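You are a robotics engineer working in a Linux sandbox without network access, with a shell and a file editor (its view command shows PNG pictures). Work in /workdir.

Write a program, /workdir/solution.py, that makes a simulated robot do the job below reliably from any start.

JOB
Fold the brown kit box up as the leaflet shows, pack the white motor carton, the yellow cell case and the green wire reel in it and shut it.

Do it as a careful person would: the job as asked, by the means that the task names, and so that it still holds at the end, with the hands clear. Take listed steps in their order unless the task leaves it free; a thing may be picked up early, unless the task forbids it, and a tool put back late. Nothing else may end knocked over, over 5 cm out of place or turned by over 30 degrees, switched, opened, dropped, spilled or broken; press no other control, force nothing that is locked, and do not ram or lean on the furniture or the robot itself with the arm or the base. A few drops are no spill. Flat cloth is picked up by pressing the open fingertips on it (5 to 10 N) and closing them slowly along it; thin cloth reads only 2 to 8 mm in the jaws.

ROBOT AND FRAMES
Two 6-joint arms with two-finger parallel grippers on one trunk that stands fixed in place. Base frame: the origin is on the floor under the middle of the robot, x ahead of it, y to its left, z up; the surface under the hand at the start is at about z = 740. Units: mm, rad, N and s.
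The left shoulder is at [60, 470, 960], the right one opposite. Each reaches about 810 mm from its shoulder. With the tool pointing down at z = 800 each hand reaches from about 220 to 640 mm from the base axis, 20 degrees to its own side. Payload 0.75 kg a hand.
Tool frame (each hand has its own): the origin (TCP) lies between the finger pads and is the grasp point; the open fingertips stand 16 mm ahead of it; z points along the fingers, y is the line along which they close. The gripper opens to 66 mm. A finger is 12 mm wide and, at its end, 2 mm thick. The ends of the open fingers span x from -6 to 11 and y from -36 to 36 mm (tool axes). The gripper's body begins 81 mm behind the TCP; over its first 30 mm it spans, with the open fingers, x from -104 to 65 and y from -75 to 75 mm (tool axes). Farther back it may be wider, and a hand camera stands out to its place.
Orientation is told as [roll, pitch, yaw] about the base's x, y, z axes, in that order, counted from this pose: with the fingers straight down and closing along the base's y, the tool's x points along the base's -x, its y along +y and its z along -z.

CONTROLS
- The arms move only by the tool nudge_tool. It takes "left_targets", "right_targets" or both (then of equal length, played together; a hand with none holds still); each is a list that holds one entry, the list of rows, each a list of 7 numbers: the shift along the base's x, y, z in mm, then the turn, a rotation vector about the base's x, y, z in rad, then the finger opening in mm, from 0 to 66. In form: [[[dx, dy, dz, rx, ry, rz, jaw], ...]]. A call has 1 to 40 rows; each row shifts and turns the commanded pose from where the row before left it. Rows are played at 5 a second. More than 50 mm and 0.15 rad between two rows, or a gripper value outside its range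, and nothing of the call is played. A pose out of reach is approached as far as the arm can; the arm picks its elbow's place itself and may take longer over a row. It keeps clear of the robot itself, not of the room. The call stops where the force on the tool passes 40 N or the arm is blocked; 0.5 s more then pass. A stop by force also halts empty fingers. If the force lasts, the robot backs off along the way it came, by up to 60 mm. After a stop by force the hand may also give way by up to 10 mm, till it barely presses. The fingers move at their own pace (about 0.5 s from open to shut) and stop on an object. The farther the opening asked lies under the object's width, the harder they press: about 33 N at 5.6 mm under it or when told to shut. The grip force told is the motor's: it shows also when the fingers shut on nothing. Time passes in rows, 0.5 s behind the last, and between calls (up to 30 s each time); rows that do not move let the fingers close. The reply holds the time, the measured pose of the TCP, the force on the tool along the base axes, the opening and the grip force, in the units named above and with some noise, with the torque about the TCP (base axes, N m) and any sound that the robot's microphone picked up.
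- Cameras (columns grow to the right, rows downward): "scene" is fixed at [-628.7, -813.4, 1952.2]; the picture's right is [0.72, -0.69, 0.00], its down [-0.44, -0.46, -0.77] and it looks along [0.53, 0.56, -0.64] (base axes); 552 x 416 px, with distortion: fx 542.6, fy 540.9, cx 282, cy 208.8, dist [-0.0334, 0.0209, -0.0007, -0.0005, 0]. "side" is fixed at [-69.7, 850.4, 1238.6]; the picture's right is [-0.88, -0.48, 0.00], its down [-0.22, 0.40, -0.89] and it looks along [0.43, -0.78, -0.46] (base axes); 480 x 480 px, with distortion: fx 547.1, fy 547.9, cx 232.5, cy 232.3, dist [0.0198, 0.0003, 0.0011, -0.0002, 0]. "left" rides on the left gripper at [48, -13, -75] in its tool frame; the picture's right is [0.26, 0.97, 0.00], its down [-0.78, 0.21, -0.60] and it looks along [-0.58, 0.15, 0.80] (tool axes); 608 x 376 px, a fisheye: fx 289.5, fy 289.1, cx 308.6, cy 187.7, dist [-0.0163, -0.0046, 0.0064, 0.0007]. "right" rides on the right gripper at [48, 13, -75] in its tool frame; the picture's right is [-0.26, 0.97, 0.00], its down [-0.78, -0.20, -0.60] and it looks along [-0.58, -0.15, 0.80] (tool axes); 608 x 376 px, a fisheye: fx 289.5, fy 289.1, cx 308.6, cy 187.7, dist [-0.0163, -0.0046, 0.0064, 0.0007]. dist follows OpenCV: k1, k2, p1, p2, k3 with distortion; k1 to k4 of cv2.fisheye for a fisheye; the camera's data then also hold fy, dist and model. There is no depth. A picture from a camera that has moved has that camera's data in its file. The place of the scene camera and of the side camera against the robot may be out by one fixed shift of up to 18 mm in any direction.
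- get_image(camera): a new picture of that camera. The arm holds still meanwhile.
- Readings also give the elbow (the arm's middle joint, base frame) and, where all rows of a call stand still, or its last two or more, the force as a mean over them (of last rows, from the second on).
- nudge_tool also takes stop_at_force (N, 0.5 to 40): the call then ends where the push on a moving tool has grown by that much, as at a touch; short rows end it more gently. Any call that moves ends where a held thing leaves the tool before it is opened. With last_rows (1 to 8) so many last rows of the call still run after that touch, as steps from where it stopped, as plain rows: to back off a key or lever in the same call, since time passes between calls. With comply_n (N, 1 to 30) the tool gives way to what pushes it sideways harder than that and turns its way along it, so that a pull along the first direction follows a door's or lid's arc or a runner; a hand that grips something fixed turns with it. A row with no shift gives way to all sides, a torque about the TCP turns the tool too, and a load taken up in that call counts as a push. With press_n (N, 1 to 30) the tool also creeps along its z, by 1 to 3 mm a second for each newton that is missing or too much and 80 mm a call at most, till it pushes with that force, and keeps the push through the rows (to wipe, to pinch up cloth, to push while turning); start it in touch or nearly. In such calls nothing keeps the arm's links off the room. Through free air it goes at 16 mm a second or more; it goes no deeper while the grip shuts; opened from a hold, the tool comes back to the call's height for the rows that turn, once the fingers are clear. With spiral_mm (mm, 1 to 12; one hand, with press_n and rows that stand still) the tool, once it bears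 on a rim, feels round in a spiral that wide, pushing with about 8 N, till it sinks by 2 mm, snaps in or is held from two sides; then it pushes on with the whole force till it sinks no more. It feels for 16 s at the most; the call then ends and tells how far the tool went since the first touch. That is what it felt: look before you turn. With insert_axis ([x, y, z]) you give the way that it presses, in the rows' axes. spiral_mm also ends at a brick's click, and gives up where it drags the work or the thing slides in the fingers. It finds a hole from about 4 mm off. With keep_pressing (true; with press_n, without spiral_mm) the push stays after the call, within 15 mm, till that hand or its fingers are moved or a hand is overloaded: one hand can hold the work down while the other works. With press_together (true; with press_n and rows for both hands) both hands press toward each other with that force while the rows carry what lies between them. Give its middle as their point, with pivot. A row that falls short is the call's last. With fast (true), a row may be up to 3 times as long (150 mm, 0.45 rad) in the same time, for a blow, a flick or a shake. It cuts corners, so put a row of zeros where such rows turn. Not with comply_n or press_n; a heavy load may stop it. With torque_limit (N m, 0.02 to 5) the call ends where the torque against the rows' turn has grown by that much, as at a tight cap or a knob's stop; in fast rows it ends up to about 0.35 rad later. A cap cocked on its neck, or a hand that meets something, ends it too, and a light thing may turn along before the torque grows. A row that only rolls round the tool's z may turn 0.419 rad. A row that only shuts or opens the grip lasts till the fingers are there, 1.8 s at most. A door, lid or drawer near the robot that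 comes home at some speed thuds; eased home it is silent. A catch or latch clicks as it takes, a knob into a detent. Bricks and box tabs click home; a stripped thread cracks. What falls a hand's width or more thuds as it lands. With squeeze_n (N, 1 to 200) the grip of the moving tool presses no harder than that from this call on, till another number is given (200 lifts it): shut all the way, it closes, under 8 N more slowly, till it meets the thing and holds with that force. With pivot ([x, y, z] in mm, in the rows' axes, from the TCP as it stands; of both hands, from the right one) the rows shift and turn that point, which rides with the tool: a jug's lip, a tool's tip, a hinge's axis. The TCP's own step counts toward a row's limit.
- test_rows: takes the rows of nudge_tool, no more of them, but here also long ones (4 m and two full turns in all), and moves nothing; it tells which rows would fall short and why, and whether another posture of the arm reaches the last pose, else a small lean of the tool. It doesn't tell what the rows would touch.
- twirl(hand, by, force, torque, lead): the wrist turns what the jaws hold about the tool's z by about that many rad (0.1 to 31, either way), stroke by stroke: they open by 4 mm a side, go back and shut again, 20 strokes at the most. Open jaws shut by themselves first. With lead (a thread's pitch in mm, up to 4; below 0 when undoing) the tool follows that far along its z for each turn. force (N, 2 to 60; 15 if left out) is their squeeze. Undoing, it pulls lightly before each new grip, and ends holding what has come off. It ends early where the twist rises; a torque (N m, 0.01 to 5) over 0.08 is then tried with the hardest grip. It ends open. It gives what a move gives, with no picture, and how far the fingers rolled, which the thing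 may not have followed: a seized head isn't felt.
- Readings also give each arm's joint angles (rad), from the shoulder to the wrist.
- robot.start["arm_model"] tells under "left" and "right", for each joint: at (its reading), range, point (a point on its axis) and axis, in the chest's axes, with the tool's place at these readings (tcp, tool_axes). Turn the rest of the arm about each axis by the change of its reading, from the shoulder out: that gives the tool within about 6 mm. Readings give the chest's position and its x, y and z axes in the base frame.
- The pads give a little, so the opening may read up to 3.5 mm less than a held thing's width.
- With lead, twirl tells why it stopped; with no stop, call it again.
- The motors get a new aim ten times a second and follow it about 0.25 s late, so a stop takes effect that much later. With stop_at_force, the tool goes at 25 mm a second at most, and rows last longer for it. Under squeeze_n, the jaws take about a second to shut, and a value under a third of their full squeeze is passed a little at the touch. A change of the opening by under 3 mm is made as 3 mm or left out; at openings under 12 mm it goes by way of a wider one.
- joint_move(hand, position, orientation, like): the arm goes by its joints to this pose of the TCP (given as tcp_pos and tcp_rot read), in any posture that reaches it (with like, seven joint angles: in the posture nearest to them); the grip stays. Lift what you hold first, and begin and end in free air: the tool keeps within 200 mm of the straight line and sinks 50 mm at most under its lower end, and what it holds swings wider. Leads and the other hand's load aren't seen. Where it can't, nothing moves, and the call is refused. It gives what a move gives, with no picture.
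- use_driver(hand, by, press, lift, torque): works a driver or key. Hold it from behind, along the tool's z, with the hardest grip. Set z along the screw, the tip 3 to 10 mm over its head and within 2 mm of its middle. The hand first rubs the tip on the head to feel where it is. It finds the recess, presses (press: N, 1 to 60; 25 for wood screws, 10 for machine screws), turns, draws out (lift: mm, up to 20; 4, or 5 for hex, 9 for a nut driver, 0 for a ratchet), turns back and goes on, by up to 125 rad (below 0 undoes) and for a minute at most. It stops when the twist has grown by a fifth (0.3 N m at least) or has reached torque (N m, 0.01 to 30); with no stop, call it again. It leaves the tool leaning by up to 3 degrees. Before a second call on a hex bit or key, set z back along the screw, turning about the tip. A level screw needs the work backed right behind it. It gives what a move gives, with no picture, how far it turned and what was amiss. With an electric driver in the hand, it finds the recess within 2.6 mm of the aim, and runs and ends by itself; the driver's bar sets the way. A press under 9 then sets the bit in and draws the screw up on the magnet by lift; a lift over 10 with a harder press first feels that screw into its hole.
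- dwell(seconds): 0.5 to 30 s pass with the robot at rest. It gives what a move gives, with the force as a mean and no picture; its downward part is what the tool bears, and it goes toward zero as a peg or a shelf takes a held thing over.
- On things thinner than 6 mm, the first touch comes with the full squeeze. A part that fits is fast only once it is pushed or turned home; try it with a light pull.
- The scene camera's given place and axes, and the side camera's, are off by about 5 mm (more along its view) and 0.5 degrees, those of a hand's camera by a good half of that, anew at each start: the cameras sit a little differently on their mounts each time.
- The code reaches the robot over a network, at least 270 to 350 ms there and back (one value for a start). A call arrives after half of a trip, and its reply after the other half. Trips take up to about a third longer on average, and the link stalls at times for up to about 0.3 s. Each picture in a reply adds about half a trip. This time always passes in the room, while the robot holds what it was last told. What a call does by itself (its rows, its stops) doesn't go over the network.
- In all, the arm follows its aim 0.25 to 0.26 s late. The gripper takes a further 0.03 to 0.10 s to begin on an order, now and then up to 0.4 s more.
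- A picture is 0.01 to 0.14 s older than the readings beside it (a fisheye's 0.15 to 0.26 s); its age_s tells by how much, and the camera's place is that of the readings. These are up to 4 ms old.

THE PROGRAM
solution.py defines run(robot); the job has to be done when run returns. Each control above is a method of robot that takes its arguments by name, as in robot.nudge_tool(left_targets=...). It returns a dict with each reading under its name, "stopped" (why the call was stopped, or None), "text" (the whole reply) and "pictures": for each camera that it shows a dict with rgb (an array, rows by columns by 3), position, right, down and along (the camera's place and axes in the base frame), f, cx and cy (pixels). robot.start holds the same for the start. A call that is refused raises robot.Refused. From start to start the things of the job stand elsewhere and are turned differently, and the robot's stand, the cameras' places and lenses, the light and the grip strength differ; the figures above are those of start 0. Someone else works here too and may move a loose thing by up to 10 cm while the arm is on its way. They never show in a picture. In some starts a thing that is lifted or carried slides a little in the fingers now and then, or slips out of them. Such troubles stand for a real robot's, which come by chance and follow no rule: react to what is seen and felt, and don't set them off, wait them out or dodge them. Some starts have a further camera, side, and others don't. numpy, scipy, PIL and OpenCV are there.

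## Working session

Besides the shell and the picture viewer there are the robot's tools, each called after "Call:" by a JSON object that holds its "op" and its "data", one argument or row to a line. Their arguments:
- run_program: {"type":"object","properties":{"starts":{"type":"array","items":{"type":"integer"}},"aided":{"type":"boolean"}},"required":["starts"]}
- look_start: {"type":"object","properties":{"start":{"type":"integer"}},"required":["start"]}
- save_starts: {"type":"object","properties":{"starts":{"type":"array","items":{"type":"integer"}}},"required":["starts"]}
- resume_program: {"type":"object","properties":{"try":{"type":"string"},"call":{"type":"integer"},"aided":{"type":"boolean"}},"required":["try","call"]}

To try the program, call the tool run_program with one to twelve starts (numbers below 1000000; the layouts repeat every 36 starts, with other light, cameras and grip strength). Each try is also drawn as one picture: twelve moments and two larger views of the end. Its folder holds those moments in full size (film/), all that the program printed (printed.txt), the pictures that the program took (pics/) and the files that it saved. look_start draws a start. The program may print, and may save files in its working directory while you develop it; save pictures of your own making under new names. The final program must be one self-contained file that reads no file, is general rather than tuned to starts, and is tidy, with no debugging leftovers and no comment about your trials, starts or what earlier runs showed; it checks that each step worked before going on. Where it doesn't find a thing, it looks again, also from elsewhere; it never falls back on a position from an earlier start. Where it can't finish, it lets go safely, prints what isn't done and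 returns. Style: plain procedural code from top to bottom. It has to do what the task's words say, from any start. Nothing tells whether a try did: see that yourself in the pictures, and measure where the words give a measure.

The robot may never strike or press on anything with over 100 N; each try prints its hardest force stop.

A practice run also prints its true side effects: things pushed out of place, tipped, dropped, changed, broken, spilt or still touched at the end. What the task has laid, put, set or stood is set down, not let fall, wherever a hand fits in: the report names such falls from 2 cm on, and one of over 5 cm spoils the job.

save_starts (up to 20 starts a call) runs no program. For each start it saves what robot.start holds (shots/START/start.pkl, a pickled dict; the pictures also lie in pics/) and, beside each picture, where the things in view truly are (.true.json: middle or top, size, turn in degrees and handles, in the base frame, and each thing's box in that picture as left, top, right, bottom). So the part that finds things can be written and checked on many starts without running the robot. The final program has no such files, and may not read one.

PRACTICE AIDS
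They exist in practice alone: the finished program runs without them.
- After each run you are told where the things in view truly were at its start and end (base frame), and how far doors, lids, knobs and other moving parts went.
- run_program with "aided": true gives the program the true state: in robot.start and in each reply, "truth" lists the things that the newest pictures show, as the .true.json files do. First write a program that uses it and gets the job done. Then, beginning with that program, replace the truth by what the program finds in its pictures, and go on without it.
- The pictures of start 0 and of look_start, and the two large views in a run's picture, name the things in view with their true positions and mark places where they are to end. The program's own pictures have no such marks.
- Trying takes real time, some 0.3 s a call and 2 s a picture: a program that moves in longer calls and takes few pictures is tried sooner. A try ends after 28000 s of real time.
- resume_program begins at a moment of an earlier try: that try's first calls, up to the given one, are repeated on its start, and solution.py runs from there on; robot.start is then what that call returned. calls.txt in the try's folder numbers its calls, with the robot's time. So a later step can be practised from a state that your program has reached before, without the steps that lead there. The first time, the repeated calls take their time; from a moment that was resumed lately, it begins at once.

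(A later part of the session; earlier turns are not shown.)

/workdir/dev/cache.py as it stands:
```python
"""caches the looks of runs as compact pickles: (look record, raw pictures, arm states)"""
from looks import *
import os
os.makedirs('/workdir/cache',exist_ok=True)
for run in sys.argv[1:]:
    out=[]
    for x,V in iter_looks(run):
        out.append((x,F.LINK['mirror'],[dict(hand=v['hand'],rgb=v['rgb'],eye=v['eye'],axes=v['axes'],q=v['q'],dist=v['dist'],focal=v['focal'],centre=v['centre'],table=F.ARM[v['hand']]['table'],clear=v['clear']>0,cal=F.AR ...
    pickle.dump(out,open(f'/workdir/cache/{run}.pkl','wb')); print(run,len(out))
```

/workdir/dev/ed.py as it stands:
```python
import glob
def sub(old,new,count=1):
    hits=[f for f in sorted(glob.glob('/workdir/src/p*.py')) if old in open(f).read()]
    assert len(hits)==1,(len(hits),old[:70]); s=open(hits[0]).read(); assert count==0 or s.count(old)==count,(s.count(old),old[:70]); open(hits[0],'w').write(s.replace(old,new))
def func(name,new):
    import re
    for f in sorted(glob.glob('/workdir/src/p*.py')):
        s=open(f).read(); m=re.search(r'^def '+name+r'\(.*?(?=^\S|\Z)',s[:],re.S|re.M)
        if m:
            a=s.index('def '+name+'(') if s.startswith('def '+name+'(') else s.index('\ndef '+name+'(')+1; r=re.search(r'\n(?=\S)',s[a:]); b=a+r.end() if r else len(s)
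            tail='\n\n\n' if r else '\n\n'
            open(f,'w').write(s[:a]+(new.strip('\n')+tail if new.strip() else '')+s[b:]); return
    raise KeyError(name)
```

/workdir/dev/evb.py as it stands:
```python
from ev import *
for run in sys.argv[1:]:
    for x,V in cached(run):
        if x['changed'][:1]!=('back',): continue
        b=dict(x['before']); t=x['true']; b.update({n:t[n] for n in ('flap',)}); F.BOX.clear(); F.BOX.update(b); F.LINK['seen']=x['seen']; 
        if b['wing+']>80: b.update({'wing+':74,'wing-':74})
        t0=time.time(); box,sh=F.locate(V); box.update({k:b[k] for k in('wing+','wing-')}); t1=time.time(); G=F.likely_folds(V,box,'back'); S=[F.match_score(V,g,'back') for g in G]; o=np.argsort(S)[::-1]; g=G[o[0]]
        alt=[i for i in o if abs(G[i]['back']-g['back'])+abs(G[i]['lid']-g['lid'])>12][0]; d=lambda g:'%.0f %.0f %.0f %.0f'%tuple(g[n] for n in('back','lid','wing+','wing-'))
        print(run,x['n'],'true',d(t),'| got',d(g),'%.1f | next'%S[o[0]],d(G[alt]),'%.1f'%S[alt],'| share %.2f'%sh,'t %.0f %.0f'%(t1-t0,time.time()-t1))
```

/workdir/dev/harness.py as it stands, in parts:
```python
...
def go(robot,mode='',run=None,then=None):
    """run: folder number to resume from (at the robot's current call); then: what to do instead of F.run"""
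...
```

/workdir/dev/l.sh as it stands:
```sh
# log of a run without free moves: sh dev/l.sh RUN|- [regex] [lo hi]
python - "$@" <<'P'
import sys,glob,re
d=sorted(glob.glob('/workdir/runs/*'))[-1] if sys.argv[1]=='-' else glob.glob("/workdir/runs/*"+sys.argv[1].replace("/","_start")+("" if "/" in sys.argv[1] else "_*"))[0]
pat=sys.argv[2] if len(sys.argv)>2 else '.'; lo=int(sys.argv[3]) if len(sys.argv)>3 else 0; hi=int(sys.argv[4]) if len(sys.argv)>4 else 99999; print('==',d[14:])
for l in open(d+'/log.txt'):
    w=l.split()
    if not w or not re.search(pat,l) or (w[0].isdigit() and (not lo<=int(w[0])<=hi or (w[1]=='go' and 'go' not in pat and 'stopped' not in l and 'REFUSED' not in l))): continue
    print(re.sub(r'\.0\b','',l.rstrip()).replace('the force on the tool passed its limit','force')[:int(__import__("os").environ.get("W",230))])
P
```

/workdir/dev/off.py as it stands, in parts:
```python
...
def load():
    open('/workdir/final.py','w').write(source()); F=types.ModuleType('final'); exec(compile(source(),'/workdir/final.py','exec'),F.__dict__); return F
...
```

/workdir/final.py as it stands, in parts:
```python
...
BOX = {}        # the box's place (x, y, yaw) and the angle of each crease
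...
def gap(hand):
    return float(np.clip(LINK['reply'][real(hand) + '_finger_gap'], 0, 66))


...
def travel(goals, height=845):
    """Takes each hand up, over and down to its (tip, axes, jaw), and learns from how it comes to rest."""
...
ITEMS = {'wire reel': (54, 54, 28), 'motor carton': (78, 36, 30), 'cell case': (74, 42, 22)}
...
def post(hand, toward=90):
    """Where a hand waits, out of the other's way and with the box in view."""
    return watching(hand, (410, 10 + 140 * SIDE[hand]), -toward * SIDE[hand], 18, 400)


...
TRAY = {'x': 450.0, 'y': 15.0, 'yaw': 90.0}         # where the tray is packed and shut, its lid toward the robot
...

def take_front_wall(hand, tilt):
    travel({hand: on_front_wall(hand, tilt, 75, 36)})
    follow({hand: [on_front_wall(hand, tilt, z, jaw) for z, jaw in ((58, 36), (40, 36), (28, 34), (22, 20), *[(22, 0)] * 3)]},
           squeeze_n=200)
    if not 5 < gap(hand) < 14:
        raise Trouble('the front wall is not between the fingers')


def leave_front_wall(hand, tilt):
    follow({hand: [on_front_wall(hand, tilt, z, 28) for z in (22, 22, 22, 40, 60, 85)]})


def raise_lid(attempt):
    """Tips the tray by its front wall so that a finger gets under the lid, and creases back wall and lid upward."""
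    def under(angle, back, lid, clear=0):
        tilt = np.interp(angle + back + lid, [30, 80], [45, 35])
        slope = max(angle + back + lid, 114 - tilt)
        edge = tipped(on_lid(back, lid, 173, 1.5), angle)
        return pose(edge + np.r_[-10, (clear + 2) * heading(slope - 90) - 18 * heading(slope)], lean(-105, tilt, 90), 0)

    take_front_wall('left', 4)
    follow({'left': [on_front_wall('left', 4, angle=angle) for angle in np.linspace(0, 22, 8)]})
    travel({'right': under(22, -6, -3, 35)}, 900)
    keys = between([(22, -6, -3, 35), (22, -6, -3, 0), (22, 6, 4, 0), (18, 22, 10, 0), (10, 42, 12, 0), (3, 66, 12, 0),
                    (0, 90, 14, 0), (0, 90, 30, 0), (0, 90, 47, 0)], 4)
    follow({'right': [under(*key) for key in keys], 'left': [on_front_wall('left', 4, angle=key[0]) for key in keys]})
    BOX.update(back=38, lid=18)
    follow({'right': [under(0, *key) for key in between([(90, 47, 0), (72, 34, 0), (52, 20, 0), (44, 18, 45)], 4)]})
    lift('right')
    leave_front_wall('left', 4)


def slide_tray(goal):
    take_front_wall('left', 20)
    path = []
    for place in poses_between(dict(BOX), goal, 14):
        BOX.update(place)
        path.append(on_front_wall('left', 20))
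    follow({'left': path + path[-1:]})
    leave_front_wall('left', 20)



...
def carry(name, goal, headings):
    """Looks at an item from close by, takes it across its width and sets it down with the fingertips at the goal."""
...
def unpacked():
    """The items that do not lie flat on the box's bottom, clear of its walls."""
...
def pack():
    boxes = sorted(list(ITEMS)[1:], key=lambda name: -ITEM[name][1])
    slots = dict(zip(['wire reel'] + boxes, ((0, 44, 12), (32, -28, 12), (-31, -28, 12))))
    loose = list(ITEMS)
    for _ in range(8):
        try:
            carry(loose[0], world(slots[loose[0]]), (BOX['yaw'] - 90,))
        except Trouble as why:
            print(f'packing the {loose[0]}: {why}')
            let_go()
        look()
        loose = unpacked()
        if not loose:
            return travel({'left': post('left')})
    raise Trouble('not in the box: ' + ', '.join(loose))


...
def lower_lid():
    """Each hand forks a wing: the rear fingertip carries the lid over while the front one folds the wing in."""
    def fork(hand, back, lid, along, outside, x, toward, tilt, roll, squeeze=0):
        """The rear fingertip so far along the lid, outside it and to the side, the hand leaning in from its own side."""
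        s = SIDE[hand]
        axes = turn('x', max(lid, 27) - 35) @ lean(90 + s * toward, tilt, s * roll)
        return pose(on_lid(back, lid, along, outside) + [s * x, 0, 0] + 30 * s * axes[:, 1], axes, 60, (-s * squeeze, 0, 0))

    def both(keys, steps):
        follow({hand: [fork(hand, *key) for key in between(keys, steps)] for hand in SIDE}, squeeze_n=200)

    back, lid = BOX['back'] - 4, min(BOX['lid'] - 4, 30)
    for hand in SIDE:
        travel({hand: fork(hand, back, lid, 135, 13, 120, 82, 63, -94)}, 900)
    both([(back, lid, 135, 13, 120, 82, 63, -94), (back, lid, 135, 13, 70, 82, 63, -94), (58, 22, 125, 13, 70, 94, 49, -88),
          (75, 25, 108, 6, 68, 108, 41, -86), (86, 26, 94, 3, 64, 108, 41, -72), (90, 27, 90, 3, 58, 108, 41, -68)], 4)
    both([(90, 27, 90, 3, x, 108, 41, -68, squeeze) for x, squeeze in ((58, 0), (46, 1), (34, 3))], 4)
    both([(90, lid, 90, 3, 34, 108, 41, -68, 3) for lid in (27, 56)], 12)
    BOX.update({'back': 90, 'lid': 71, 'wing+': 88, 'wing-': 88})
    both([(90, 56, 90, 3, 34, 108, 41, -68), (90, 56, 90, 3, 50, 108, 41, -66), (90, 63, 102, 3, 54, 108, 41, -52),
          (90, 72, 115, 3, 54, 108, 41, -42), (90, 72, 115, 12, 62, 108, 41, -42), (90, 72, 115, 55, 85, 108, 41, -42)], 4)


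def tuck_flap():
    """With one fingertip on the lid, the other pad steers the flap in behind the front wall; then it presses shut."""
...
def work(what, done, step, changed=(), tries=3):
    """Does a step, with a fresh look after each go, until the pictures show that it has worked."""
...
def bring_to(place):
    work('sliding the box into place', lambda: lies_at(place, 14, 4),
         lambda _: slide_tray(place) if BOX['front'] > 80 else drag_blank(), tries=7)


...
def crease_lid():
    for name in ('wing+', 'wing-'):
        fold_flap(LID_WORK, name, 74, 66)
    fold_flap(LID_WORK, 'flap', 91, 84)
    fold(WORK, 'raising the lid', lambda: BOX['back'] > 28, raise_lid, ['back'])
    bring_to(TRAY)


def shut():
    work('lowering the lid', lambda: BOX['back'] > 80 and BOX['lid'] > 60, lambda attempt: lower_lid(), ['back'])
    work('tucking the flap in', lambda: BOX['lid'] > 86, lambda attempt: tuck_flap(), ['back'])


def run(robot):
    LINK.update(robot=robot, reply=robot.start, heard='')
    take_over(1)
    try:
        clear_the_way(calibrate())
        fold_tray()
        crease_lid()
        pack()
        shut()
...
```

```bash
cd /workdir/dev; python cache.py 087_start1 087_start2 & python cache.py 087_start3; wait; python evb.py 087_start1 087_start2 > /tmp/a1.txt & python evb.py 087_start3 089_start3 091_start3 092_start3; wait; cat /tmp/a1.txt
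```

```text
087_start3 26
087_start1 27
087_start2 31
087_start3 296 true 38 17 49 54 | got 38 17 47 52 212.7 | next 35 42 59 68 78.1 | share 0.90 t 0 2
087_start3 354 true 48 40 21 19 | got 49 38 16 14 169.1 | next 94 85 72 87 107.1 | share 0.76 t 7 2
087_start3 363 true 48 40 21 19 | got 54 34 17 14 167.2 | next 97 82 71 88 109.5 | share 0.86 t 0 2
087_start3 372 true 48 40 21 19 | got 52 36 16 14 167.6 | next 52 22 43 49 96.0 | share 0.87 t 0 2
087_start3 381 true 48 40 21 19 | got 52 35 16 14 165.8 | next 96 83 87 89 96.9 | share 0.88 t 0 2
089_start3 384 true 42 19 45 69 | got 41 19 46 68 225.2 | next 91 88 72 70 115.0 | share 0.78 t 7 1
089_start3 393 true 33 16 45 69 | got 36 14 44 66 204.6 | next 95 84 72 71 121.8 | share 0.69 t 7 1
091_start3 380 true 50 43 21 26 | got 92 87 77 72 100.5 | next 49 35 45 24 53.7 | share 0.69 t 6 2
091_start3 389 true 50 43 22 26 | got 51 41 17 31 150.7 | next 87 92 87 72 70.6 | share 0.68 t 7 1
092_start3 303 true 38 16 74 79 | got 38 16 73 77 204.8 | next 36 41 84 90 74.2 | share 0.86 t 0 1
092_start3 401 true 90 71 89 90 | got 90 72 91 91 155.3 | next 89 92 87 88 86.1 | share 0.91 t 0 1
092_start3 424 true 90 90 88 88 | got 90 92 88 79 95.5 | next 91 72 84 84 58.3 | share 0.94 t 0 1
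087_start1 298 true 38 17 48 54 | got 40 15 49 54 217.0 | next 75 108 83 91 77.6 | share 0.90 t 0 2
087_start1 379 true 47 38 25 28 | got 48 37 20 23 183.7 | next 94 84 89 75 111.7 | share 0.79 t 8 2
087_start1 388 true 47 38 25 28 | got 54 31 18 23 185.9 | next 99 79 80 72 107.5 | share 0.86 t 0 2
087_start1 394 true 47 38 25 28 | got 52 33 20 23 185.3 | next 96 83 81 71 113.6 | share 0.79 t 11 2
087_start1 403 true 47 38 25 28 | got 56 28 19 23 176.4 | next 101 77 71 79 112.4 | share 0.83 t 7 2
087_start2 348 true 38 17 47 54 | got 39 16 49 53 221.8 | next 36 42 63 69 61.6 | share 0.91 t 0 1
087_start2 406 true 47 37 27 28 | got 48 37 23 24 193.3 | next 94 86 79 72 116.1 | share 0.77 t 7 2
087_start2 415 true 47 37 27 28 | got 50 35 22 24 189.8 | next 53 19 50 52 111.6 | share 0.88 t 0 2
087_start2 424 true 47 37 27 28 | got 50 34 22 25 198.3 | next 96 83 72 73 128.6 | share 0.89 t 0 2
087_start2 433 true 46 37 27 28 | got 50 34 22 24 195.4 | next 95 84 72 72 130.9 | share 0.88 t 0 2
```

```bash
cd /workdir/dev; python - <<'E'
from ed import *
sub("""def take_front_wall(hand, tilt):""","""def take_front_wall(hand, tilt, squeeze):""")
sub("""*[(22, 0)] * 3)]},
           squeeze_n=200)
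    if not 5 < gap(hand) < 14:""","""*[(22, 0)] * 5)]},
           squeeze_n=squeeze)
    if not 5 < gap(hand) < 14:""")
sub("take_front_wall('left', 4)","take_front_wall('left', 4, 22)")
sub("take_front_wall('left', 20)","take_front_wall('left', 20, 12)")
sub("for z in (22, 22, 22, 40, 60, 85)]})","for z in (22, 22, 22, 40, 60, 85)]}, squeeze_n=200)")
sub("BOX.update({'back': 90, 'lid': 71, 'wing+': 88, 'wing-': 88})","BOX.update(back=90, lid=71)")
sub("""        try:
            carry(loose[0]""","""        try:
            bring_to(TRAY)
            carry(loose[0]""")
func('shut','''
def shut():
    def step(attempt):
        if BOX['back'] > 80 and 60 < BOX['lid'] < 86:
            return tuck_flap()
        if BOX['back'] > 80:
            return BOX.update(back=48, lid=40)
        bring_to(TRAY)
        lower_lid()

    work('shutting the lid', lambda: BOX['back'] > 80 and BOX['lid'] >= 86 and len(unpacked()) == len(ITEMS), step, ['back'], 7)
    travel({'left': post('left')})
''')
E
python -c "import off; off.load()"; cd ..; cat > solution.py <<'E'
import sys; sys.path.insert(0,'/workdir/dev')
import harness
def run(robot): harness.go(robot,'')
E
```

```text
(no output)
```

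Call:
{"op": "run_program", "data": {
  "starts": [0,5,7,12],
  "aided": true
}}

```text
start 0: the program ran to its end; ended at 1088 s after 394 calls; force stops 2, the hardest at 40 N; side effects: none; picture: runs/093_start0/film.png
truly, at the start (base frame, mm): brown kit box middle [279.0, 133.0, 741.0], turned 180.0 degrees; white motor carton middle [361.0, 479.0, 755.0], turned -155.0 degrees; brown kit box inside top [279.0, 131.0, 743.0], turned 180.0 degrees; yellow cell case middle [301.0, -301.0, 751.0], turned -146.0 degrees; green wire reel middle [394.0, 368.0, 754.0], turned -99.0 degrees; brown kit box back wall middle [279.0, 16.0, 741.0], turned to -0.0 degrees (shut 90.0, open 0.0); brown kit box right back ear middle [168.0, 17.0, 741.0], turned to 0.0 degrees (shut 90.0, open 0.0); brown kit box left back ear middle [389.0, 17.0, 741.0], turned to 0.0 degrees (shut 90.0, open 0.0); brown kit box right side middle [168.0, 133.0, 741.0], turned to 0.0 degrees (shut 90.0, open 0.0); brown kit box left side middle [390.0, 133.0, 741.0], turned to 0.0 degrees (shut 90.0, open 0.0); brown kit box lid middle [278.0, -95.0, 741.0], turned to 0.0 degrees (shut 90.0, open 0.0); brown kit box right lid wing middle [177.0, -98.0, 741.0], turned to 0.0 degrees (shut 90.0, open 0.0); brown kit box left lid wing middle [379.0, -98.0, 741.0], turned to 0.0 degrees (shut 90.0, open 0.0); brown kit box front wall middle [279.0, 249.0, 741.0], turned to -0.0 degrees (shut 90.0, open 0.0); brown kit box wall top middle [279.0, 277.0, 741.0], turned to -0.0 degrees (shut 90.0, open 0.0); brown kit box right front ear middle [168.0, 250.0, 741.0], turned to -0.0 degrees (shut 90.0, open 0.0)
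truly, at the end (base frame, mm): brown kit box middle [399.0, 170.0, 742.0], turned -177.0 degrees; white motor carton middle [361.0, 479.0, 755.0], turned -155.0 degrees; brown kit box inside top [399.0, 168.0, 743.0], turned -177.0 degrees; yellow cell case middle [305.0, -391.0, 751.0], turned -150.0 degrees; green wire reel middle [432.0, 394.0, 754.0], turned -83.0 degrees; brown kit box wall top middle [394.0, 258.0, 791.0], turned to 87.5 degrees (shut 90.0, open 0.0); brown kit box front wall middle [393.0, 262.0, 766.0], turned to 89.4 degrees (shut 90.0, open 0.0); brown kit box inner wall middle [394.0, 255.0, 767.0], turned to 91.6 degrees (shut 90.0, open 0.0); brown kit box left front ear middle [450.0, 261.0, 766.0], turned to 89.6 degrees (shut 90.0, open 0.0); brown kit box left side middle [484.0, 175.0, 766.0], turned to 90.9 degrees (shut 90.0, open 0.0); brown kit box right side middle [312.0, 165.0, 766.0], turned to 89.9 degrees (shut 90.0, open 0.0); brown kit box lid flap middle [417.0, -163.0, 742.0], turned to 0.4 degrees (shut 90.0, open 0.0); brown kit box left back ear middle [462.0, 84.0, 766.0], turned to 87.6 degrees (shut 90.0, open 0.0); brown kit box right back ear middle [344.0, 77.0, 766.0], turned to 86.4 degrees (shut 90.0, open 0.0); brown kit box lid middle [411.0, -57.0, 741.0], turned to 0.0 degrees (shut 90.0, open 0.0); brown kit box back wall middle [405.0, 54.0, 742.0], turned to -0.0 degrees (shut 90.0, open 0.0)
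truly, parts that move: brown kit box back wall turns from 90 (shut) to 0 (open) degrees: -0 at the start, -1.5 to 1.6 on the way, -0 at the end; brown kit box right back ear turns from 90 (shut) to 0 (open) degrees: 0 at the start, -78.2 to 153.8 on the way, 86.4 at the end; brown kit box left back ear turns from 90 (shut) to 0 (open) degrees: 0 at the start, -77.2 to 156 on the way, 87.6 at the end; brown kit box right side turns from 90 (shut) to 0 (open) degrees: 0 at the start, 0 to 160.9 on the way, 89.9 at the end; brown kit box left side turns from 90 (shut) to 0 (open) degrees: 0 at the start, 0 to 160.6 on the way, 90.9 at the end; brown kit box lid turns from 90 (shut) to 0 (open) degrees: 0 at the start, -0.2 to 1.4 on the way, 0 at the end; brown kit box right lid wing turns from 90 (shut) to 0 (open) degrees: 0 at the start, 0 to 1.4 on the way, 0.2 at the end; brown kit box left lid wing turns from 90 (shut) to 0 (open) degrees: 0 at the start, -0.1 to 0.5 on the way, 0.5 at the end
rolling the front wall: stopped in row 7 (right hand): the force on the tool passed its limit at 40 N (the readings are from after the stop); the commanded pose is now the measured one
rolling the front wall: stopped in row 3 (right hand): the force on the tool passed its limit at 40 N (the readings are from after the stop); the commanded pose is now the measured one
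folding the wing+ panel: the wing+ panel slipped from the fingers
folding the wing+ panel: the wing+ panel slipped from the fingers
folding the wing+ panel: the wing+ panel slipped from the fingers
folding the wing+ panel: the wing+ panel slipped from the fingers
folding the wing+ panel: the wing+ panel slipped from the fingers
folding the wing+ panel: the wing+ panel slipped from the fingers
folding the wing+ panel: the wing+ panel slipped from the fingers
Not done: folding the wing+ panel did not work.

start 5: the program ran to its end; ended at 1173 s after 406 calls; force stops 1, the hardest at 40 N; side effects: none; picture: runs/093_start5/film.png
truly, at the start (base frame, mm): brown kit box middle [467.0, 64.0, 741.0], turned 0.0 degrees; white motor carton middle [645.0, 442.0, 755.0], turned 177.0 degrees; brown kit box inside top [467.0, 66.0, 743.0], turned 0.0 degrees; yellow cell case middle [516.0, -276.0, 751.0], turned -17.0 degrees; green wire reel middle [476.0, 453.0, 754.0], turned 57.0 degrees; brown kit box left front ear middle [356.0, -54.0, 741.0], turned to -0.0 degrees (shut 90.0, open 0.0); brown kit box left side middle [356.0, 64.0, 741.0], turned to 0.0 degrees (shut 90.0, open 0.0); brown kit box front wall middle [467.0, -52.0, 741.0], turned to -0.0 degrees (shut 90.0, open 0.0); brown kit box wall top middle [467.0, -80.0, 741.0], turned to -0.0 degrees (shut 90.0, open 0.0); brown kit box inner wall middle [467.0, -108.0, 741.0], turned to 0.0 degrees (shut 90.0, open 0.0); brown kit box lid flap middle [467.0, 398.0, 741.0], turned to 0.0 degrees (shut 90.0, open 0.0); brown kit box lid middle [467.0, 291.0, 741.0], turned to 0.0 degrees (shut 90.0, open 0.0); brown kit box left lid wing middle [365.0, 294.0, 741.0], turned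 to 0.0 degrees (shut 90.0, open 0.0); brown kit box right lid wing middle [568.0, 295.0, 741.0], turned to 0.0 degrees (shut 90.0, open 0.0); brown kit box left back ear middle [356.0, 180.0, 741.0], turned to 0.0 degrees (shut 90.0, open 0.0); brown kit box right front ear middle [578.0, -54.0, 741.0], turned to -0.0 degrees (shut 90.0, open 0.0)
truly, at the end (base frame, mm): brown kit box middle [455.0, -6.0, 741.0], turned 90.0 degrees; white motor carton middle [483.0, 26.0, 758.0], turned -179.0 degrees; brown kit box inside top [454.0, -6.0, 743.0], turned 90.0 degrees; yellow cell case middle [483.0, -38.0, 754.0], turned 0.0 degrees; green wire reel middle [408.0, -6.0, 757.0], turned -123.0 degrees; brown kit box right lid wing middle [454.0, 77.0, 771.0], turned to 88.1 degrees (shut 90.0, open 0.0); brown kit box right side middle [455.0, 80.0, 766.0], turned to 91.3 degrees (shut 90.0, open 0.0); brown kit box left lid wing middle [454.0, -89.0, 771.0], turned to 87.8 degrees (shut 90.0, open 0.0); brown kit box left side middle [456.0, -93.0, 766.0], turned to 89.4 degrees (shut 90.0, open 0.0); brown kit box right back ear middle [367.0, 52.0, 765.0], turned to 90.0 degrees (shut 90.0, open 0.0); brown kit box left back ear middle [367.0, -65.0, 766.0], turned to 90.0 degrees (shut 90.0, open 0.0); brown kit box right front ear middle [544.0, 51.0, 765.0], turned to 89.6 degrees (shut 90.0, open 0.0); brown kit box lid middle [451.0, -6.0, 790.0], turned to 90.0 degrees (shut 90.0, open 0.0); brown kit box left front ear middle [544.0, -63.0, 766.0], turned to 89.6 degrees (shut 90.0, open 0.0); brown kit box back wall middle [364.0, -6.0, 766.0], turned to 90.5 degrees (shut 90.0, open 0.0); brown kit box wall top middle [544.0, -6.0, 791.0], turned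 to 82.3 degrees (shut 90.0, open 0.0)
truly, parts that move: brown kit box left front ear turns from 90 (shut) to 0 (open) degrees: -0 at the start, -75.9 to 154.7 on the way, 89.6 at the end; brown kit box left side turns from 90 (shut) to 0 (open) degrees: 0 at the start, 0 to 160.2 on the way, 89.4 at the end; brown kit box front wall turns from 90 (shut) to 0 (open) degrees: -0 at the start, -8.1 to 90.7 on the way, 89.5 at the end; brown kit box wall top turns from 90 (shut) to 0 (open) degrees: -0 at the start, -0.4 to 91.1 on the way, 82.3 at the end; brown kit box inner wall turns from 90 (shut) to 0 (open) degrees: 0 at the start, 0 to 140.4 on the way, 96.8 at the end; brown kit box lid flap turns from 90 (shut) to 0 (open) degrees: 0 at the start, 0 to 171.4 on the way, 99.1 at the end; brown kit box lid turns from 90 (shut) to 0 (open) degrees: 0 at the start, -1.1 to 90 on the way, 90 at the end; brown kit box left lid wing turns from 90 (shut) to 0 (open) degrees: 0 at the start, 0 to 131.1 on the way, 87.8 at the end
rolling the front wall: stopped in row 3 (left hand): the force on the tool passed its limit at 40 N (the readings are from after the stop); the commanded pose is now the measured one
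The box is folded, packed and shut.

start 7: the program ran to its end; ended at 1204 s after 410 calls; force stops 2, the hardest at 40 N; side effects: none; picture: runs/093_start7/film.png
truly, at the start (base frame, mm): brown kit box middle [472.0, 63.0, 741.0], turned 149.0 degrees; white motor carton middle [691.0, 274.0, 755.0], turned -141.0 degrees; brown kit box inside top [471.0, 62.0, 743.0], turned 149.0 degrees; yellow cell case middle [391.0, -355.0, 751.0], turned 157.0 degrees; green wire reel middle [371.0, 304.0, 754.0], turned -40.0 degrees; brown kit box right front ear middle [438.0, 221.0, 741.0], turned to -0.0 degrees (shut 90.0, open 0.0); brown kit box right side middle [377.0, 120.0, 741.0], turned to 0.0 degrees (shut 90.0, open 0.0); brown kit box front wall middle [532.0, 163.0, 741.0], turned to -0.0 degrees (shut 90.0, open 0.0); brown kit box wall top middle [547.0, 187.0, 741.0], turned to -0.0 degrees (shut 90.0, open 0.0); brown kit box lid middle [355.0, -132.0, 741.0], turned to 0.0 degrees (shut 90.0, open 0.0); brown kit box inner wall middle [561.0, 210.0, 741.0], turned to 0.0 degrees (shut 90.0, open 0.0); brown kit box back wall middle [412.0, -37.0, 741.0], turned to -0.0 degrees (shut 90.0, open 0.0); brown kit box right lid wing middle [267.0, -82.0, 741.0], turned to 0.0 degrees (shut 90.0, open 0.0); brown kit box right back ear middle [317.0, 21.0, 741.0], turned to 0.0 degrees (shut 90.0, open 0.0); brown kit box left lid wing middle [440.0, -187.0, 741.0], turned to 0.0 degrees (shut 90.0, open 0.0); brown kit box left back ear middle [508.0, -93.0, 741.0], turned to 0.0 degrees (shut 90.0, open 0.0)
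truly, at the end (base frame, mm): brown kit box middle [406.0, 166.0, 742.0], turned 179.0 degrees; white motor carton middle [691.0, 274.0, 755.0], turned -141.0 degrees; brown kit box inside top [406.0, 164.0, 743.0], turned 179.0 degrees; yellow cell case middle [391.0, -387.0, 751.0], turned 180.0 degrees; green wire reel middle [366.0, 373.0, 754.0], turned -40.0 degrees; brown kit box wall top middle [408.0, 254.0, 791.0], turned to 86.8 degrees (shut 90.0, open 0.0); brown kit box front wall middle [409.0, 257.0, 766.0], turned to 89.4 degrees (shut 90.0, open 0.0); brown kit box inner wall middle [408.0, 250.0, 767.0], turned to 92.3 degrees (shut 90.0, open 0.0); brown kit box left front ear middle [465.0, 253.0, 765.0], turned to 89.6 degrees (shut 90.0, open 0.0); brown kit box right front ear middle [351.0, 255.0, 766.0], turned to 89.6 degrees (shut 90.0, open 0.0); brown kit box left side middle [492.0, 164.0, 766.0], turned to 91.3 degrees (shut 90.0, open 0.0); brown kit box lid flap middle [398.0, -168.0, 742.0], turned to 0.4 degrees (shut 90.0, open 0.0); brown kit box right side middle [320.0, 168.0, 766.0], turned to 90.3 degrees (shut 90.0, open 0.0); brown kit box left back ear middle [463.0, 75.0, 765.0], turned to 88.4 degrees (shut 90.0, open 0.0); brown kit box right back ear middle [345.0, 77.0, 766.0], turned to 87.2 degrees (shut 90.0, open 0.0); brown kit box left lid wing middle [496.0, -67.0, 756.0], turned to 48.6 degrees (shut 90.0, open 0.0)
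truly, parts that move: brown kit box right front ear turns from 90 (shut) to 0 (open) degrees: -0 at the start, -77.8 to 154.2 on the way, 89.6 at the end; brown kit box right side turns from 90 (shut) to 0 (open) degrees: 0 at the start, 0 to 160.7 on the way, 90.3 at the end; brown kit box front wall turns from 90 (shut) to 0 (open) degrees: -0 at the start, -7.5 to 90.7 on the way, 89.4 at the end; brown kit box wall top turns from 90 (shut) to 0 (open) degrees: -0 at the start, -0.2 to 92.5 on the way, 86.8 at the end; brown kit box lid turns from 90 (shut) to 0 (open) degrees: 0 at the start, -0.7 to 1.3 on the way, 0 at the end; brown kit box inner wall turns from 90 (shut) to 0 (open) degrees: 0 at the start, -0.2 to 137.4 on the way, 92.3 at the end; brown kit box back wall turns from 90 (shut) to 0 (open) degrees: -0 at the start, -1.7 to 1.7 on the way, -0 at the end; brown kit box right lid wing turns from 90 (shut) to 0 (open) degrees: 0 at the start, 0 to 128.7 on the way, 72.4 at the end
folding the wing+ panel: the wing+ panel slipped from the fingers
folding the wing+ panel: stopped in row 3 (right hand): the force on the tool passed its limit at 40 N (the readings are from after the stop); the commanded pose is now the measured one
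letting go with the left hand: the left hand cannot reach the place
folding the wing+ panel: stopped in row 4 (right hand): the force on the tool passed its limit at 40 N (the readings are from after the stop); the commanded pose is now the measured one
letting go with the left hand: the left hand cannot reach the place
folding the wing+ panel: the left hand cannot reach the place
letting go with the left hand: the left hand cannot reach the place
folding the wing- panel: the wing- panel slipped from the fingers
Not done: folding the wing- panel did not work.

start 12: the program ran to its end; ended at 1090 s after 373 calls; force stops 0; side effects: none; picture: runs/093_start12/film.png
truly, at the start (base frame, mm): brown kit box middle [484.0, 14.0, 741.0], turned 177.0 degrees; white motor carton middle [549.0, 335.0, 755.0], turned 42.0 degrees; brown kit box inside top [484.0, 13.0, 743.0], turned 177.0 degrees; yellow cell case middle [427.0, -408.0, 751.0], turned 103.0 degrees; green wire reel middle [350.0, 328.0, 754.0], turned -59.0 degrees; brown kit box right front ear middle [380.0, 137.0, 741.0], turned to -0.0 degrees (shut 90.0, open 0.0); brown kit box inner wall middle [494.0, 186.0, 741.0], turned to 0.0 degrees (shut 90.0, open 0.0); brown kit box wall top middle [492.0, 158.0, 741.0], turned to -0.0 degrees (shut 90.0, open 0.0); brown kit box front wall middle [491.0, 130.0, 741.0], turned to -0.0 degrees (shut 90.0, open 0.0); brown kit box right back ear middle [367.0, -95.0, 741.0], turned to 0.0 degrees (shut 90.0, open 0.0); brown kit box right lid wing middle [371.0, -211.0, 741.0], turned to 0.0 degrees (shut 90.0, open 0.0); brown kit box right side middle [373.0, 20.0, 741.0], turned to 0.0 degrees (shut 90.0, open 0.0);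 brown kit box back wall middle [478.0, -102.0, 741.0], turned to -0.0 degrees (shut 90.0, open 0.0); brown kit box left front ear middle [602.0, 126.0, 741.0], turned to -0.0 degrees (shut 90.0, open 0.0); brown kit box lid middle [472.0, -213.0, 741.0], turned to 0.0 degrees (shut 90.0, open 0.0); brown kit box lid flap middle [467.0, -319.0, 741.0], turned to 0.0 degrees (shut 90.0, open 0.0)
truly, at the end (base frame, mm): brown kit box middle [462.0, 3.0, 741.0], turned 91.0 degrees; white motor carton middle [489.0, 36.0, 758.0], turned 2.0 degrees; brown kit box inside top [461.0, 3.0, 743.0], turned 91.0 degrees; yellow cell case middle [484.0, -29.0, 754.0], turned -179.0 degrees; green wire reel middle [415.0, 1.0, 757.0], turned -42.0 degrees; brown kit box left lid wing middle [463.0, -79.0, 771.0], turned to 88.1 degrees (shut 90.0, open 0.0); brown kit box left side middle [464.0, -83.0, 766.0], turned to 91.2 degrees (shut 90.0, open 0.0); brown kit box right lid wing middle [459.0, 86.0, 771.0], turned to 88.0 degrees (shut 90.0, open 0.0); brown kit box right side middle [461.0, 90.0, 766.0], turned to 90.6 degrees (shut 90.0, open 0.0); brown kit box left back ear middle [375.0, -57.0, 765.0], turned to 89.9 degrees (shut 90.0, open 0.0); brown kit box right back ear middle [373.0, 60.0, 766.0], turned to 89.9 degrees (shut 90.0, open 0.0); brown kit box lid middle [458.0, 3.0, 790.0], turned to 90.0 degrees (shut 90.0, open 0.0); brown kit box left front ear middle [552.0, -52.0, 765.0], turned to 89.6 degrees (shut 90.0, open 0.0); brown kit box right front ear middle [550.0, 62.0, 766.0], turned to 89.6 degrees (shut 90.0, open 0.0); brown kit box back wall middle [371.0, 2.0, 766.0], turned to 90.4 degrees (shut 90.0, open 0.0); brown kit box wall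 top middle [551.0, 5.0, 791.0], turned to 83.0 degrees (shut 90.0, open 0.0)
truly, parts that move: brown kit box right front ear turns from 90 (shut) to 0 (open) degrees: -0 at the start, -77 to 154.5 on the way, 89.6 at the end; brown kit box inner wall turns from 90 (shut) to 0 (open) degrees: 0 at the start, 0 to 139.9 on the way, 96.1 at the end; brown kit box wall top turns from 90 (shut) to 0 (open) degrees: -0 at the start, -0.4 to 94 on the way, 83 at the end; brown kit box front wall turns from 90 (shut) to 0 (open) degrees: -0 at the start, -6.5 to 90.7 on the way, 89.5 at the end; brown kit box right back ear turns from 90 (shut) to 0 (open) degrees: 0 at the start, -77 to 154.2 on the way, 89.9 at the end; brown kit box right lid wing turns from 90 (shut) to 0 (open) degrees: 0 at the start, 0 to 138.1 on the way, 88 at the end; brown kit box right side turns from 90 (shut) to 0 (open) degrees: 0 at the start, 0 to 160.5 on the way, 90.6 at the end; brown kit box back wall turns from 90 (shut) to 0 (open) degrees: -0 at the start, -1.6 to 90.5 on the way, 90.4 at the end
The box is folded, packed and shut.
```

```bash
cd /workdir; for s in 0 5 7 12; do tail -1 runs/093_start$s/log.txt; done; n=$(grep -n "LOOK ('front'" runs/093_start0/log.txt | tail -1 | cut -d: -f2 | cut -d' ' -f1); W=150 sh dev/l.sh 093/0 "start_flap|pin:|GLANCE|LOOK|bend" $n 999 | cut -c1-140 | head -40
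```

```text
wall 543 t 1086.6
wall 568 t 1172.7
wall 568 t 1202.3
wall 531 t 1089.6
== 093_start0
275 LOOK ('front',) [402.6 55.5 179.8] err [7.8 6.1 0.3] front=92/89 top=88/93 inner=93/86 side+=93/90 fear+=89/90 bear+=87/87 side-=92/91 f
282 LOOK () [394.1 164.4 179.5] err [6.6 5.7 0.4] front=92/89 top=88/90 inner=93/89 side+=93/90 fear+=89/90? bear+=87/87 side-=92/91 fear-=9
284 pin:869 l [-67.5 231.4 2.5] d[-1.5 -1.6 -0.5] r[-1.5 0.1 0.1] F[-1 1 21] g0
286 GLANCE right moved [-0 0.7 -0.2] err [1 0.9 0.2]
288 start_flap:890 r [89.6 277.4 2.5] d[-4.5 -0.6 -1] r[0.1 0.4 0.6] F[10 -2 -3] g57.4
289 start_flap:893 r [80.2 281.9 10.6] d[-11.6 3.9 -4.4] r[0 1.1 0] F[9 4 6] g41.5
297 LOOK ('wing+',) [395.3 166.8 180.7] err [7.1 5.8 0.3] front=92/89 top=88/90 inner=93/90 side+=93/90 fear+=89/90? bear+=87/86 wing+=6/0 s
299 pin:869 l [-68.2 232.3 3] d[-2.2 -0.7 -0] r[-1.4 0.1 -0.1] F[6 -4 21] g0
301 GLANCE right moved [-0 0.5 -0.2] err [1.4 0.7 0.2]
303 start_flap:890 r [88.6 278.2 2.8] d[-5.5 0.2 -0.7] r[0 0.7 0.7] F[10 0 -1] g57.4
304 start_flap:893 r [79 279.2 11.4] d[-12.8 1.2 -3.6] r[-0.6 1.3 0.1] F[10 4 9] g41.9
312 LOOK ('wing+',) [397.4 169.6 182.2] err [6.8 5.8 0.4] front=92/89 top=88/90 inner=93/90 side+=93/90 fear+=89/90? bear+=87/86 wing+=6/0 s
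314 pin:869 l [-70.8 231.5 3] d[-4.8 -1.5 0] r[-1.1 0.5 0.2] F[-3 4 18] g0
316 GLANCE right moved [0.1 0.7 -0.2] err [1.4 1.1 0.2]
318 start_flap:890 r [91.5 278.5 2.1] d[-2.6 0.5 -1.4] r[0.3 0.2 0.7] F[12 2 -2] g57
319 start_flap:893 r [80.8 280.7 10.7] d[-11.1 2.7 -4.3] r[0.1 1.4 0.7] F[9 4 9] g41.9
327 LOOK ('wing+',) [399.7 171.7 183] err [6.6 6 0.4] front=92/89 top=88/90 inner=93/90 side+=93/90 fear+=89/90? bear+=87/86 wing+=6/0 side-
329 pin:869 l [-69.9 231.8 3.2] d[-3.9 -1.2 0.2] r[-1.2 0.4 0.2] F[-9 7 20] g0
331 GLANCE right moved [0.4 0.6 -0.2] err [1.3 1.2 0.2]
333 start_flap:890 r [90.9 279 2.8] d[-3.2 1 -0.7] r[0.3 0.6 0.5] F[13 2 -1] g57.4
334 start_flap:893 r [81 282.3 10.7] d[-10.8 4.3 -4.3] r[-0.1 1.7 0.3] F[8 2 7] g42.2
342 LOOK ('wing+',) [400.3 173.3 184] err [6.6 5.9 0.4] front=92/89 top=88/90 inner=93/90 side+=93/90 fear+=89/90? bear+=87/86 wing+=6/0 sid
349 LOOK () [395.6 162.6 179.7] err [6.9 5.5 0.5] front=92/89 top=88/88 inner=93/92 side+=93/90 fear+=89/90? bear+=87/86 wing+=6/0? side-=92
351 pin:869 l [-69.7 232.4 3.1] d[-3.7 -0.6 0.1] r[-1.5 0.8 -0.1] F[-7 9 17] g0
353 GLANCE right moved [0.3 1.1 -0.3] err [1.5 1 0.1]
355 start_flap:890 r [90.4 276.7 3.2] d[-3.7 -1.3 -0.3] r[-0.1 0.8 0.7] F[12 3 -1] g58
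356 start_flap:893 r [80.4 279.1 10.8] d[-11.4 1.1 -4.3] r[-0.8 1.7 0.5] F[9 3 9] g42.2
364 LOOK ('wing+',) [397.8 165.2 180.7] err [6.9 5.8 0.4] front=92/89 top=88/88 inner=93/92 side+=93/90 fear+=89/90? bear+=87/86 wing+=6/0 s
366 pin:869 l [-70.2 231 2.9] d[-4.2 -2 -0.1] r[-1.4 0.5 0.4] F[2 0 22] g0
368 GLANCE right moved [0.1 0.7 -0.3] err [1.4 1 0]
370 start_flap:890 r [89.9 278.5 2.5] d[-4.2 0.5 -1] r[0.1 0.6 0.6] F[10 -1 -1] g57.4
371 start_flap:893 r [80.1 282.2 10.7] d[-11.7 4.2 -4.3] r[-0.1 1.6 0.2] F[9 4 8] g42.2
379 LOOK ('wing+',) [399.2 167.4 181.7] err [6.9 5.9 0.4] front=92/89 top=88/88 inner=93/92 side+=93/90 fear+=89/90? bear+=87/86 wing+=6/0 s
381 pin:869 l [-69.4 230.6 2.8] d[-3.4 -2.4 -0.2] r[-1.4 0.3 0.2] F[-14 15 16] g0
383 GLANCE right moved [-0.4 1.1 -0.2] err [1.3 1.2 0.1]
385 start_flap:890 r [90.3 279 2.6] d[-3.8 1 -0.9] r[-0 0.5 0.7] F[13 2 -1] g57.4
386 start_flap:893 r [79.4 281.1 10.9] d[-12.4 3.1 -4.1] r[-0.5 1.9 0.1] F[8 3 8] g41.9
394 LOOK ('wing+',) [398.5 170.1 183.2] err [6.9 5.7 0.3] front=92/89 top=88/88 inner=93/92 side+=93/90 fear+=89/90? bear+=87/86 wing+=6/0 s
```

```bash
cd /workdir; n=$(grep -n "LOOK ('front'" runs/093_start7/log.txt | tail -1 | cut -d: -f2 | cut -d' ' -f1); W=330 sh dev/l.sh 093/7 "start_flap|pin:|GLANCE|LOOK|bend_flap:93" $n 999 | sed -E 's/front=.*inner=[^ ]*//; s/side.=[^ ]*//g; s/[fb]ear.=[^ ]*//g; s/ +/ /g' | cut -c1-150 | head -70
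```

```text
== 093_start7
223 LOOK ('front',) [421 59.7 179.8] err [-2.8 -0.7 0.2] 
230 LOOK () [406.4 167.4 180.3] err [-3 -1.6 0.2] 
232 pin:869 l [-66.3 233.4 3] d[-0.3 0.4 -0] r[-0.3 0.5 -0.4] F[7 -7 25] g0
234 GLANCE right moved [1.1 0.2 -0.2] err [1.3 -1.3 -0]
236 start_flap:890 r [97.6 277.6 -0.5] d[3.5 -0.4 -3.9] r[0.6 -0.2 0.3] F[16 1 2] g59.6
237 start_flap:893 r [85.9 278.2 10.5] d[-5.9 0.2 -4.5] r[-0.2 0.9 0.3] F[9 -0 10] g40.3
245 LOOK ('wing+',) [410.2 166.7 180.6] err [-3.3 -1.3 0.1] wing+=6/0 
247 pin:869 l [-68.8 233.8 3.1] d[-2.8 0.8 0.1] r[0.2 0.5 -0] F[5 -5 23] g0
249 GLANCE right moved [1.1 -0.1 -0.1] err [1.2 -1.3 0]
251 start_flap:890 r [102.3 277.2 0.2] d[8.2 -0.8 -3.2] r[0.8 -0.8 0.7] F[25 6 2] g59.5
252 start_flap:893 r [100 276.2 0.5] d[8.2 -1.8 -14.5] r[0.7 27.9 0.7] F[0 -3 7] g64.7 stopped in row 3 (right hand): force at 40 N (the reading
259 LOOK ('wing+',) [411.2 167.5 180] err [-3 -1.1 0.1] wing+=6/0 
261 pin:869 l [-67.6 236.8 4] d[-1.6 3.8 1] r[0.4 0.8 -1.5] F[3 -4 21] g0
263 GLANCE right moved [1.1 -0.3 -0.1] err [1.3 -1.3 0]
265 start_flap:890 r [100.1 276.9 -0.6] d[6 -1.1 -4.1] r[1.4 -0.6 0.9] F[26 11 3] g60.1
266 start_flap:893 r [94.7 275.4 1.3] d[2.9 -2.6 -13.7] r[1.1 26.6 1.2] F[-7 -6 2] g59.6 stopped in row 4 (right hand): force at 40 N (the reading
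273 LOOK ('wing+',) [412 168.1 180] err [-3.2 -1 0.1] wing+=6/1 
275 pin:869 l [-68.9 237.4 3.8] d[-2.9 4.4 0.8] r[0.7 0.6 -1.7] F[-8 7 18] g0
277 GLANCE right moved [1 0.1 -0.1] err [1.1 -1.2 -0]
279 start_flap:890 r [89.5 275.4 4.2] d[-4.6 -2.6 0.7] r[0.4 0.5 0.5] F[15 5 -2] g57.5
280 start_flap:893 r [91.6 275 11.4] d[-0.2 -3 -3.6] r[1 0.5 1.4] F[21 5 9] g43.5
281 start_flap:899 r [100.2 273.7 35.9] d[-3.7 -4.3 6.5] r[-0.5 0.8 0.1] F[-6 -6 -4] g62.3
283 bend_flap:935 r [44.3 272.6 33.1] d[-6.6 -5.4 6.2] r[-0.5 1.2 -0.2] F[5 4 6] g18.3
292 LOOK ('wing+',) [413.2 171 180.7] err [-2.9 -1.3 0.1] wing+=74/73 
294 pin:869 l [57.1 239.3 0.4] d[-4.9 6.3 -2.6] r[2.2 1.3 1.1] F[2 -1 20] g0
296 GLANCE right moved [-0.7 1.9 0.3] err [-0.3 0.2 0.4]
298 start_flap:890 r [-93.7 272.1 3.5] d[0.4 -5.9 0.1] r[0 -1.2 0.3] F[-23 -3 4] g58
299 start_flap:893 r [-92.1 277.7 10.8] d[-0.3 -0.3 -4.2] r[-0.3 -1.4 -0.8] F[-22 -6 2] g44
300 start_flap:899 r [-111.4 275.6 44] d[-7.4 -2.4 14.6] r[-0.6 0.8 -0.2] F[0 -0 -4] g62.4
302 bend_flap:935 r [-48.8 270.3 32.8] d[2.2 -7.7 5.9] r[-0.6 -0.3 0.6] F[-12 -8 -3] g18.3
311 LOOK ('wing-',) [417.2 168.4 179.4] err [-3.3 -1.1 -0.1] wing+=74/73 wing-=12/1?
313 pin:869 l [56.7 239.6 0.3] d[-5.3 6.6 -2.7] r[1.7 1.4 1.1] F[2 -3 18] g0
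315 GLANCE right moved [0.5 1 0.2] err [0.3 -0.2 0.3]
317 start_flap:890 r [-92.5 271.2 3.3] d[1.6 -6.8 -0.1] r[-0.3 -0.9 0.5] F[-14 2 1] g57.8
318 start_flap:893 r [-90.3 276.9 12.3] d[1.5 -1.1 -2.7] r[-0.4 -1.3 -0.5] F[-19 -4 2] g44
319 start_flap:899 r [-110.7 274.7 41.5] d[-6.7 -3.3 12.1] r[-0.8 1.1 0.8] F[1 -0 -3] g62.2
321 bend_flap:935 r [-47.8 269.6 34.1] d[3.1 -8.4 7.2] r[-0.8 -0.3 0.7] F[-12 -9 -3] g18.1
330 LOOK ('wing-',) [420.7 164.9 177.8] err [-3.1 -1.1 0] wing+=74/72 wing-=20/10?
337 LOOK () [407.2 164.9 180.7] err [-3.4 -1.2 0.3] wing+=74/72 wing-=20/10?
339 pin:869 l [59.3 238.3 0.5] d[-2.7 5.3 -2.5] r[1.5 1 0.8] F[2 -3 18] g0
341 bend_flap:935 r [-47.6 271.9 30.6] d[3.3 -6.1 3.8] r[-0.2 -1.1 0.3] F[-11 -7 -3] g18.1
350 LOOK ('wing-',) [407.5 165 180.9] err [-3.4 -1.3 0.1] wing+=74/72 wing-=18/10?
352 pin:869 l [59 240.3 0.6] d[-3 7.3 -2.4] r[1.8 1 0.6] F[1 1 18] g0
354 GLANCE right moved [0.2 2.2 0.1] err [0.2 0.4 0.2]
356 start_flap:890 r [-89.9 270.4 4.3] d[4.2 -7.6 0.8] r[0.1 -1.5 0.5] F[-13 1 4] g58.1
357 start_flap:893 r [-88 275 11.9] d[3.8 -3 -3.1] r[-0.1 -1.4 -0.7] F[-19 -6 4] g43.3
358 start_flap:899 r [-111.4 276.2 42.3] d[-7.5 -1.8 12.9] r[-0.4 0.8 0.1] F[0 -0 -5] g62.2
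360 bend_flap:935 r [-47.6 270.7 33.2] d[3.4 -7.3 6.3] r[-0.2 -0.7 0.6] F[-11 -8 -4] g18.3
369 LOOK ('wing-',) [409.2 163.8 180] err [-3.1 -1.4 -0] wing+=74/72 wing-=28/18?
371 pin:869 l [60.8 239.9 0.6] d[-1.2 6.9 -2.4] r[1.5 0.6 0.6] F[-0 2 17] g0
373 bend_flap:935 r [-46.9 270.7 32.3] d[4.1 -7.3 5.5] r[-0.1 -1 0.3] F[-10 -8 -2] g18.1
382 LOOK ('wing-',) [409.2 164.3 179.9] err [-3.3 -1.1 -0] wing+=74/72 wing-=28/18?
384 pin:869 l [61.4 239.5 -0.1] d[-0.6 6.5 -3.1] r[1.2 0.1 0.3] F[3 -5 20] g0
386 GLANCE right moved [-0.2 1.3 0.2] err [-0.4 -0.2 0.4]
388 start_flap:890 r [-86.4 268.7 3.1] d[7.7 -9.3 -0.3] r[-0.1 -1.9 0.3] F[-2 8 2] g57.3
389 start_flap:893 r [-84.1 270.2 11.1] d[7.7 -7.8 -3.9] r[-0.2 -1.6 0] F[-15 -7 4] g42.1
397 LOOK ('wing-',) [405.4 166.4 179] err [-2.9 -1.3 -0.1] wing+=74/72 wing-=34/25?
399 pin:869 l [58.2 240.1 1.1] d[-3.8 7.1 -1.9] r[1.4 0.8 -0.1] F[-1 2 16] g0
401 bend_flap:935 r [-47.1 273 29] d[3.9 -5 2.1] r[0 -1.1 0.6] F[-10 -8 -3] g17.6
410 LOOK ('wing-',) [406.4 165.7 178.6] err [-3.1 -1.4 -0] wing+=74/72 wing-=49/49
```

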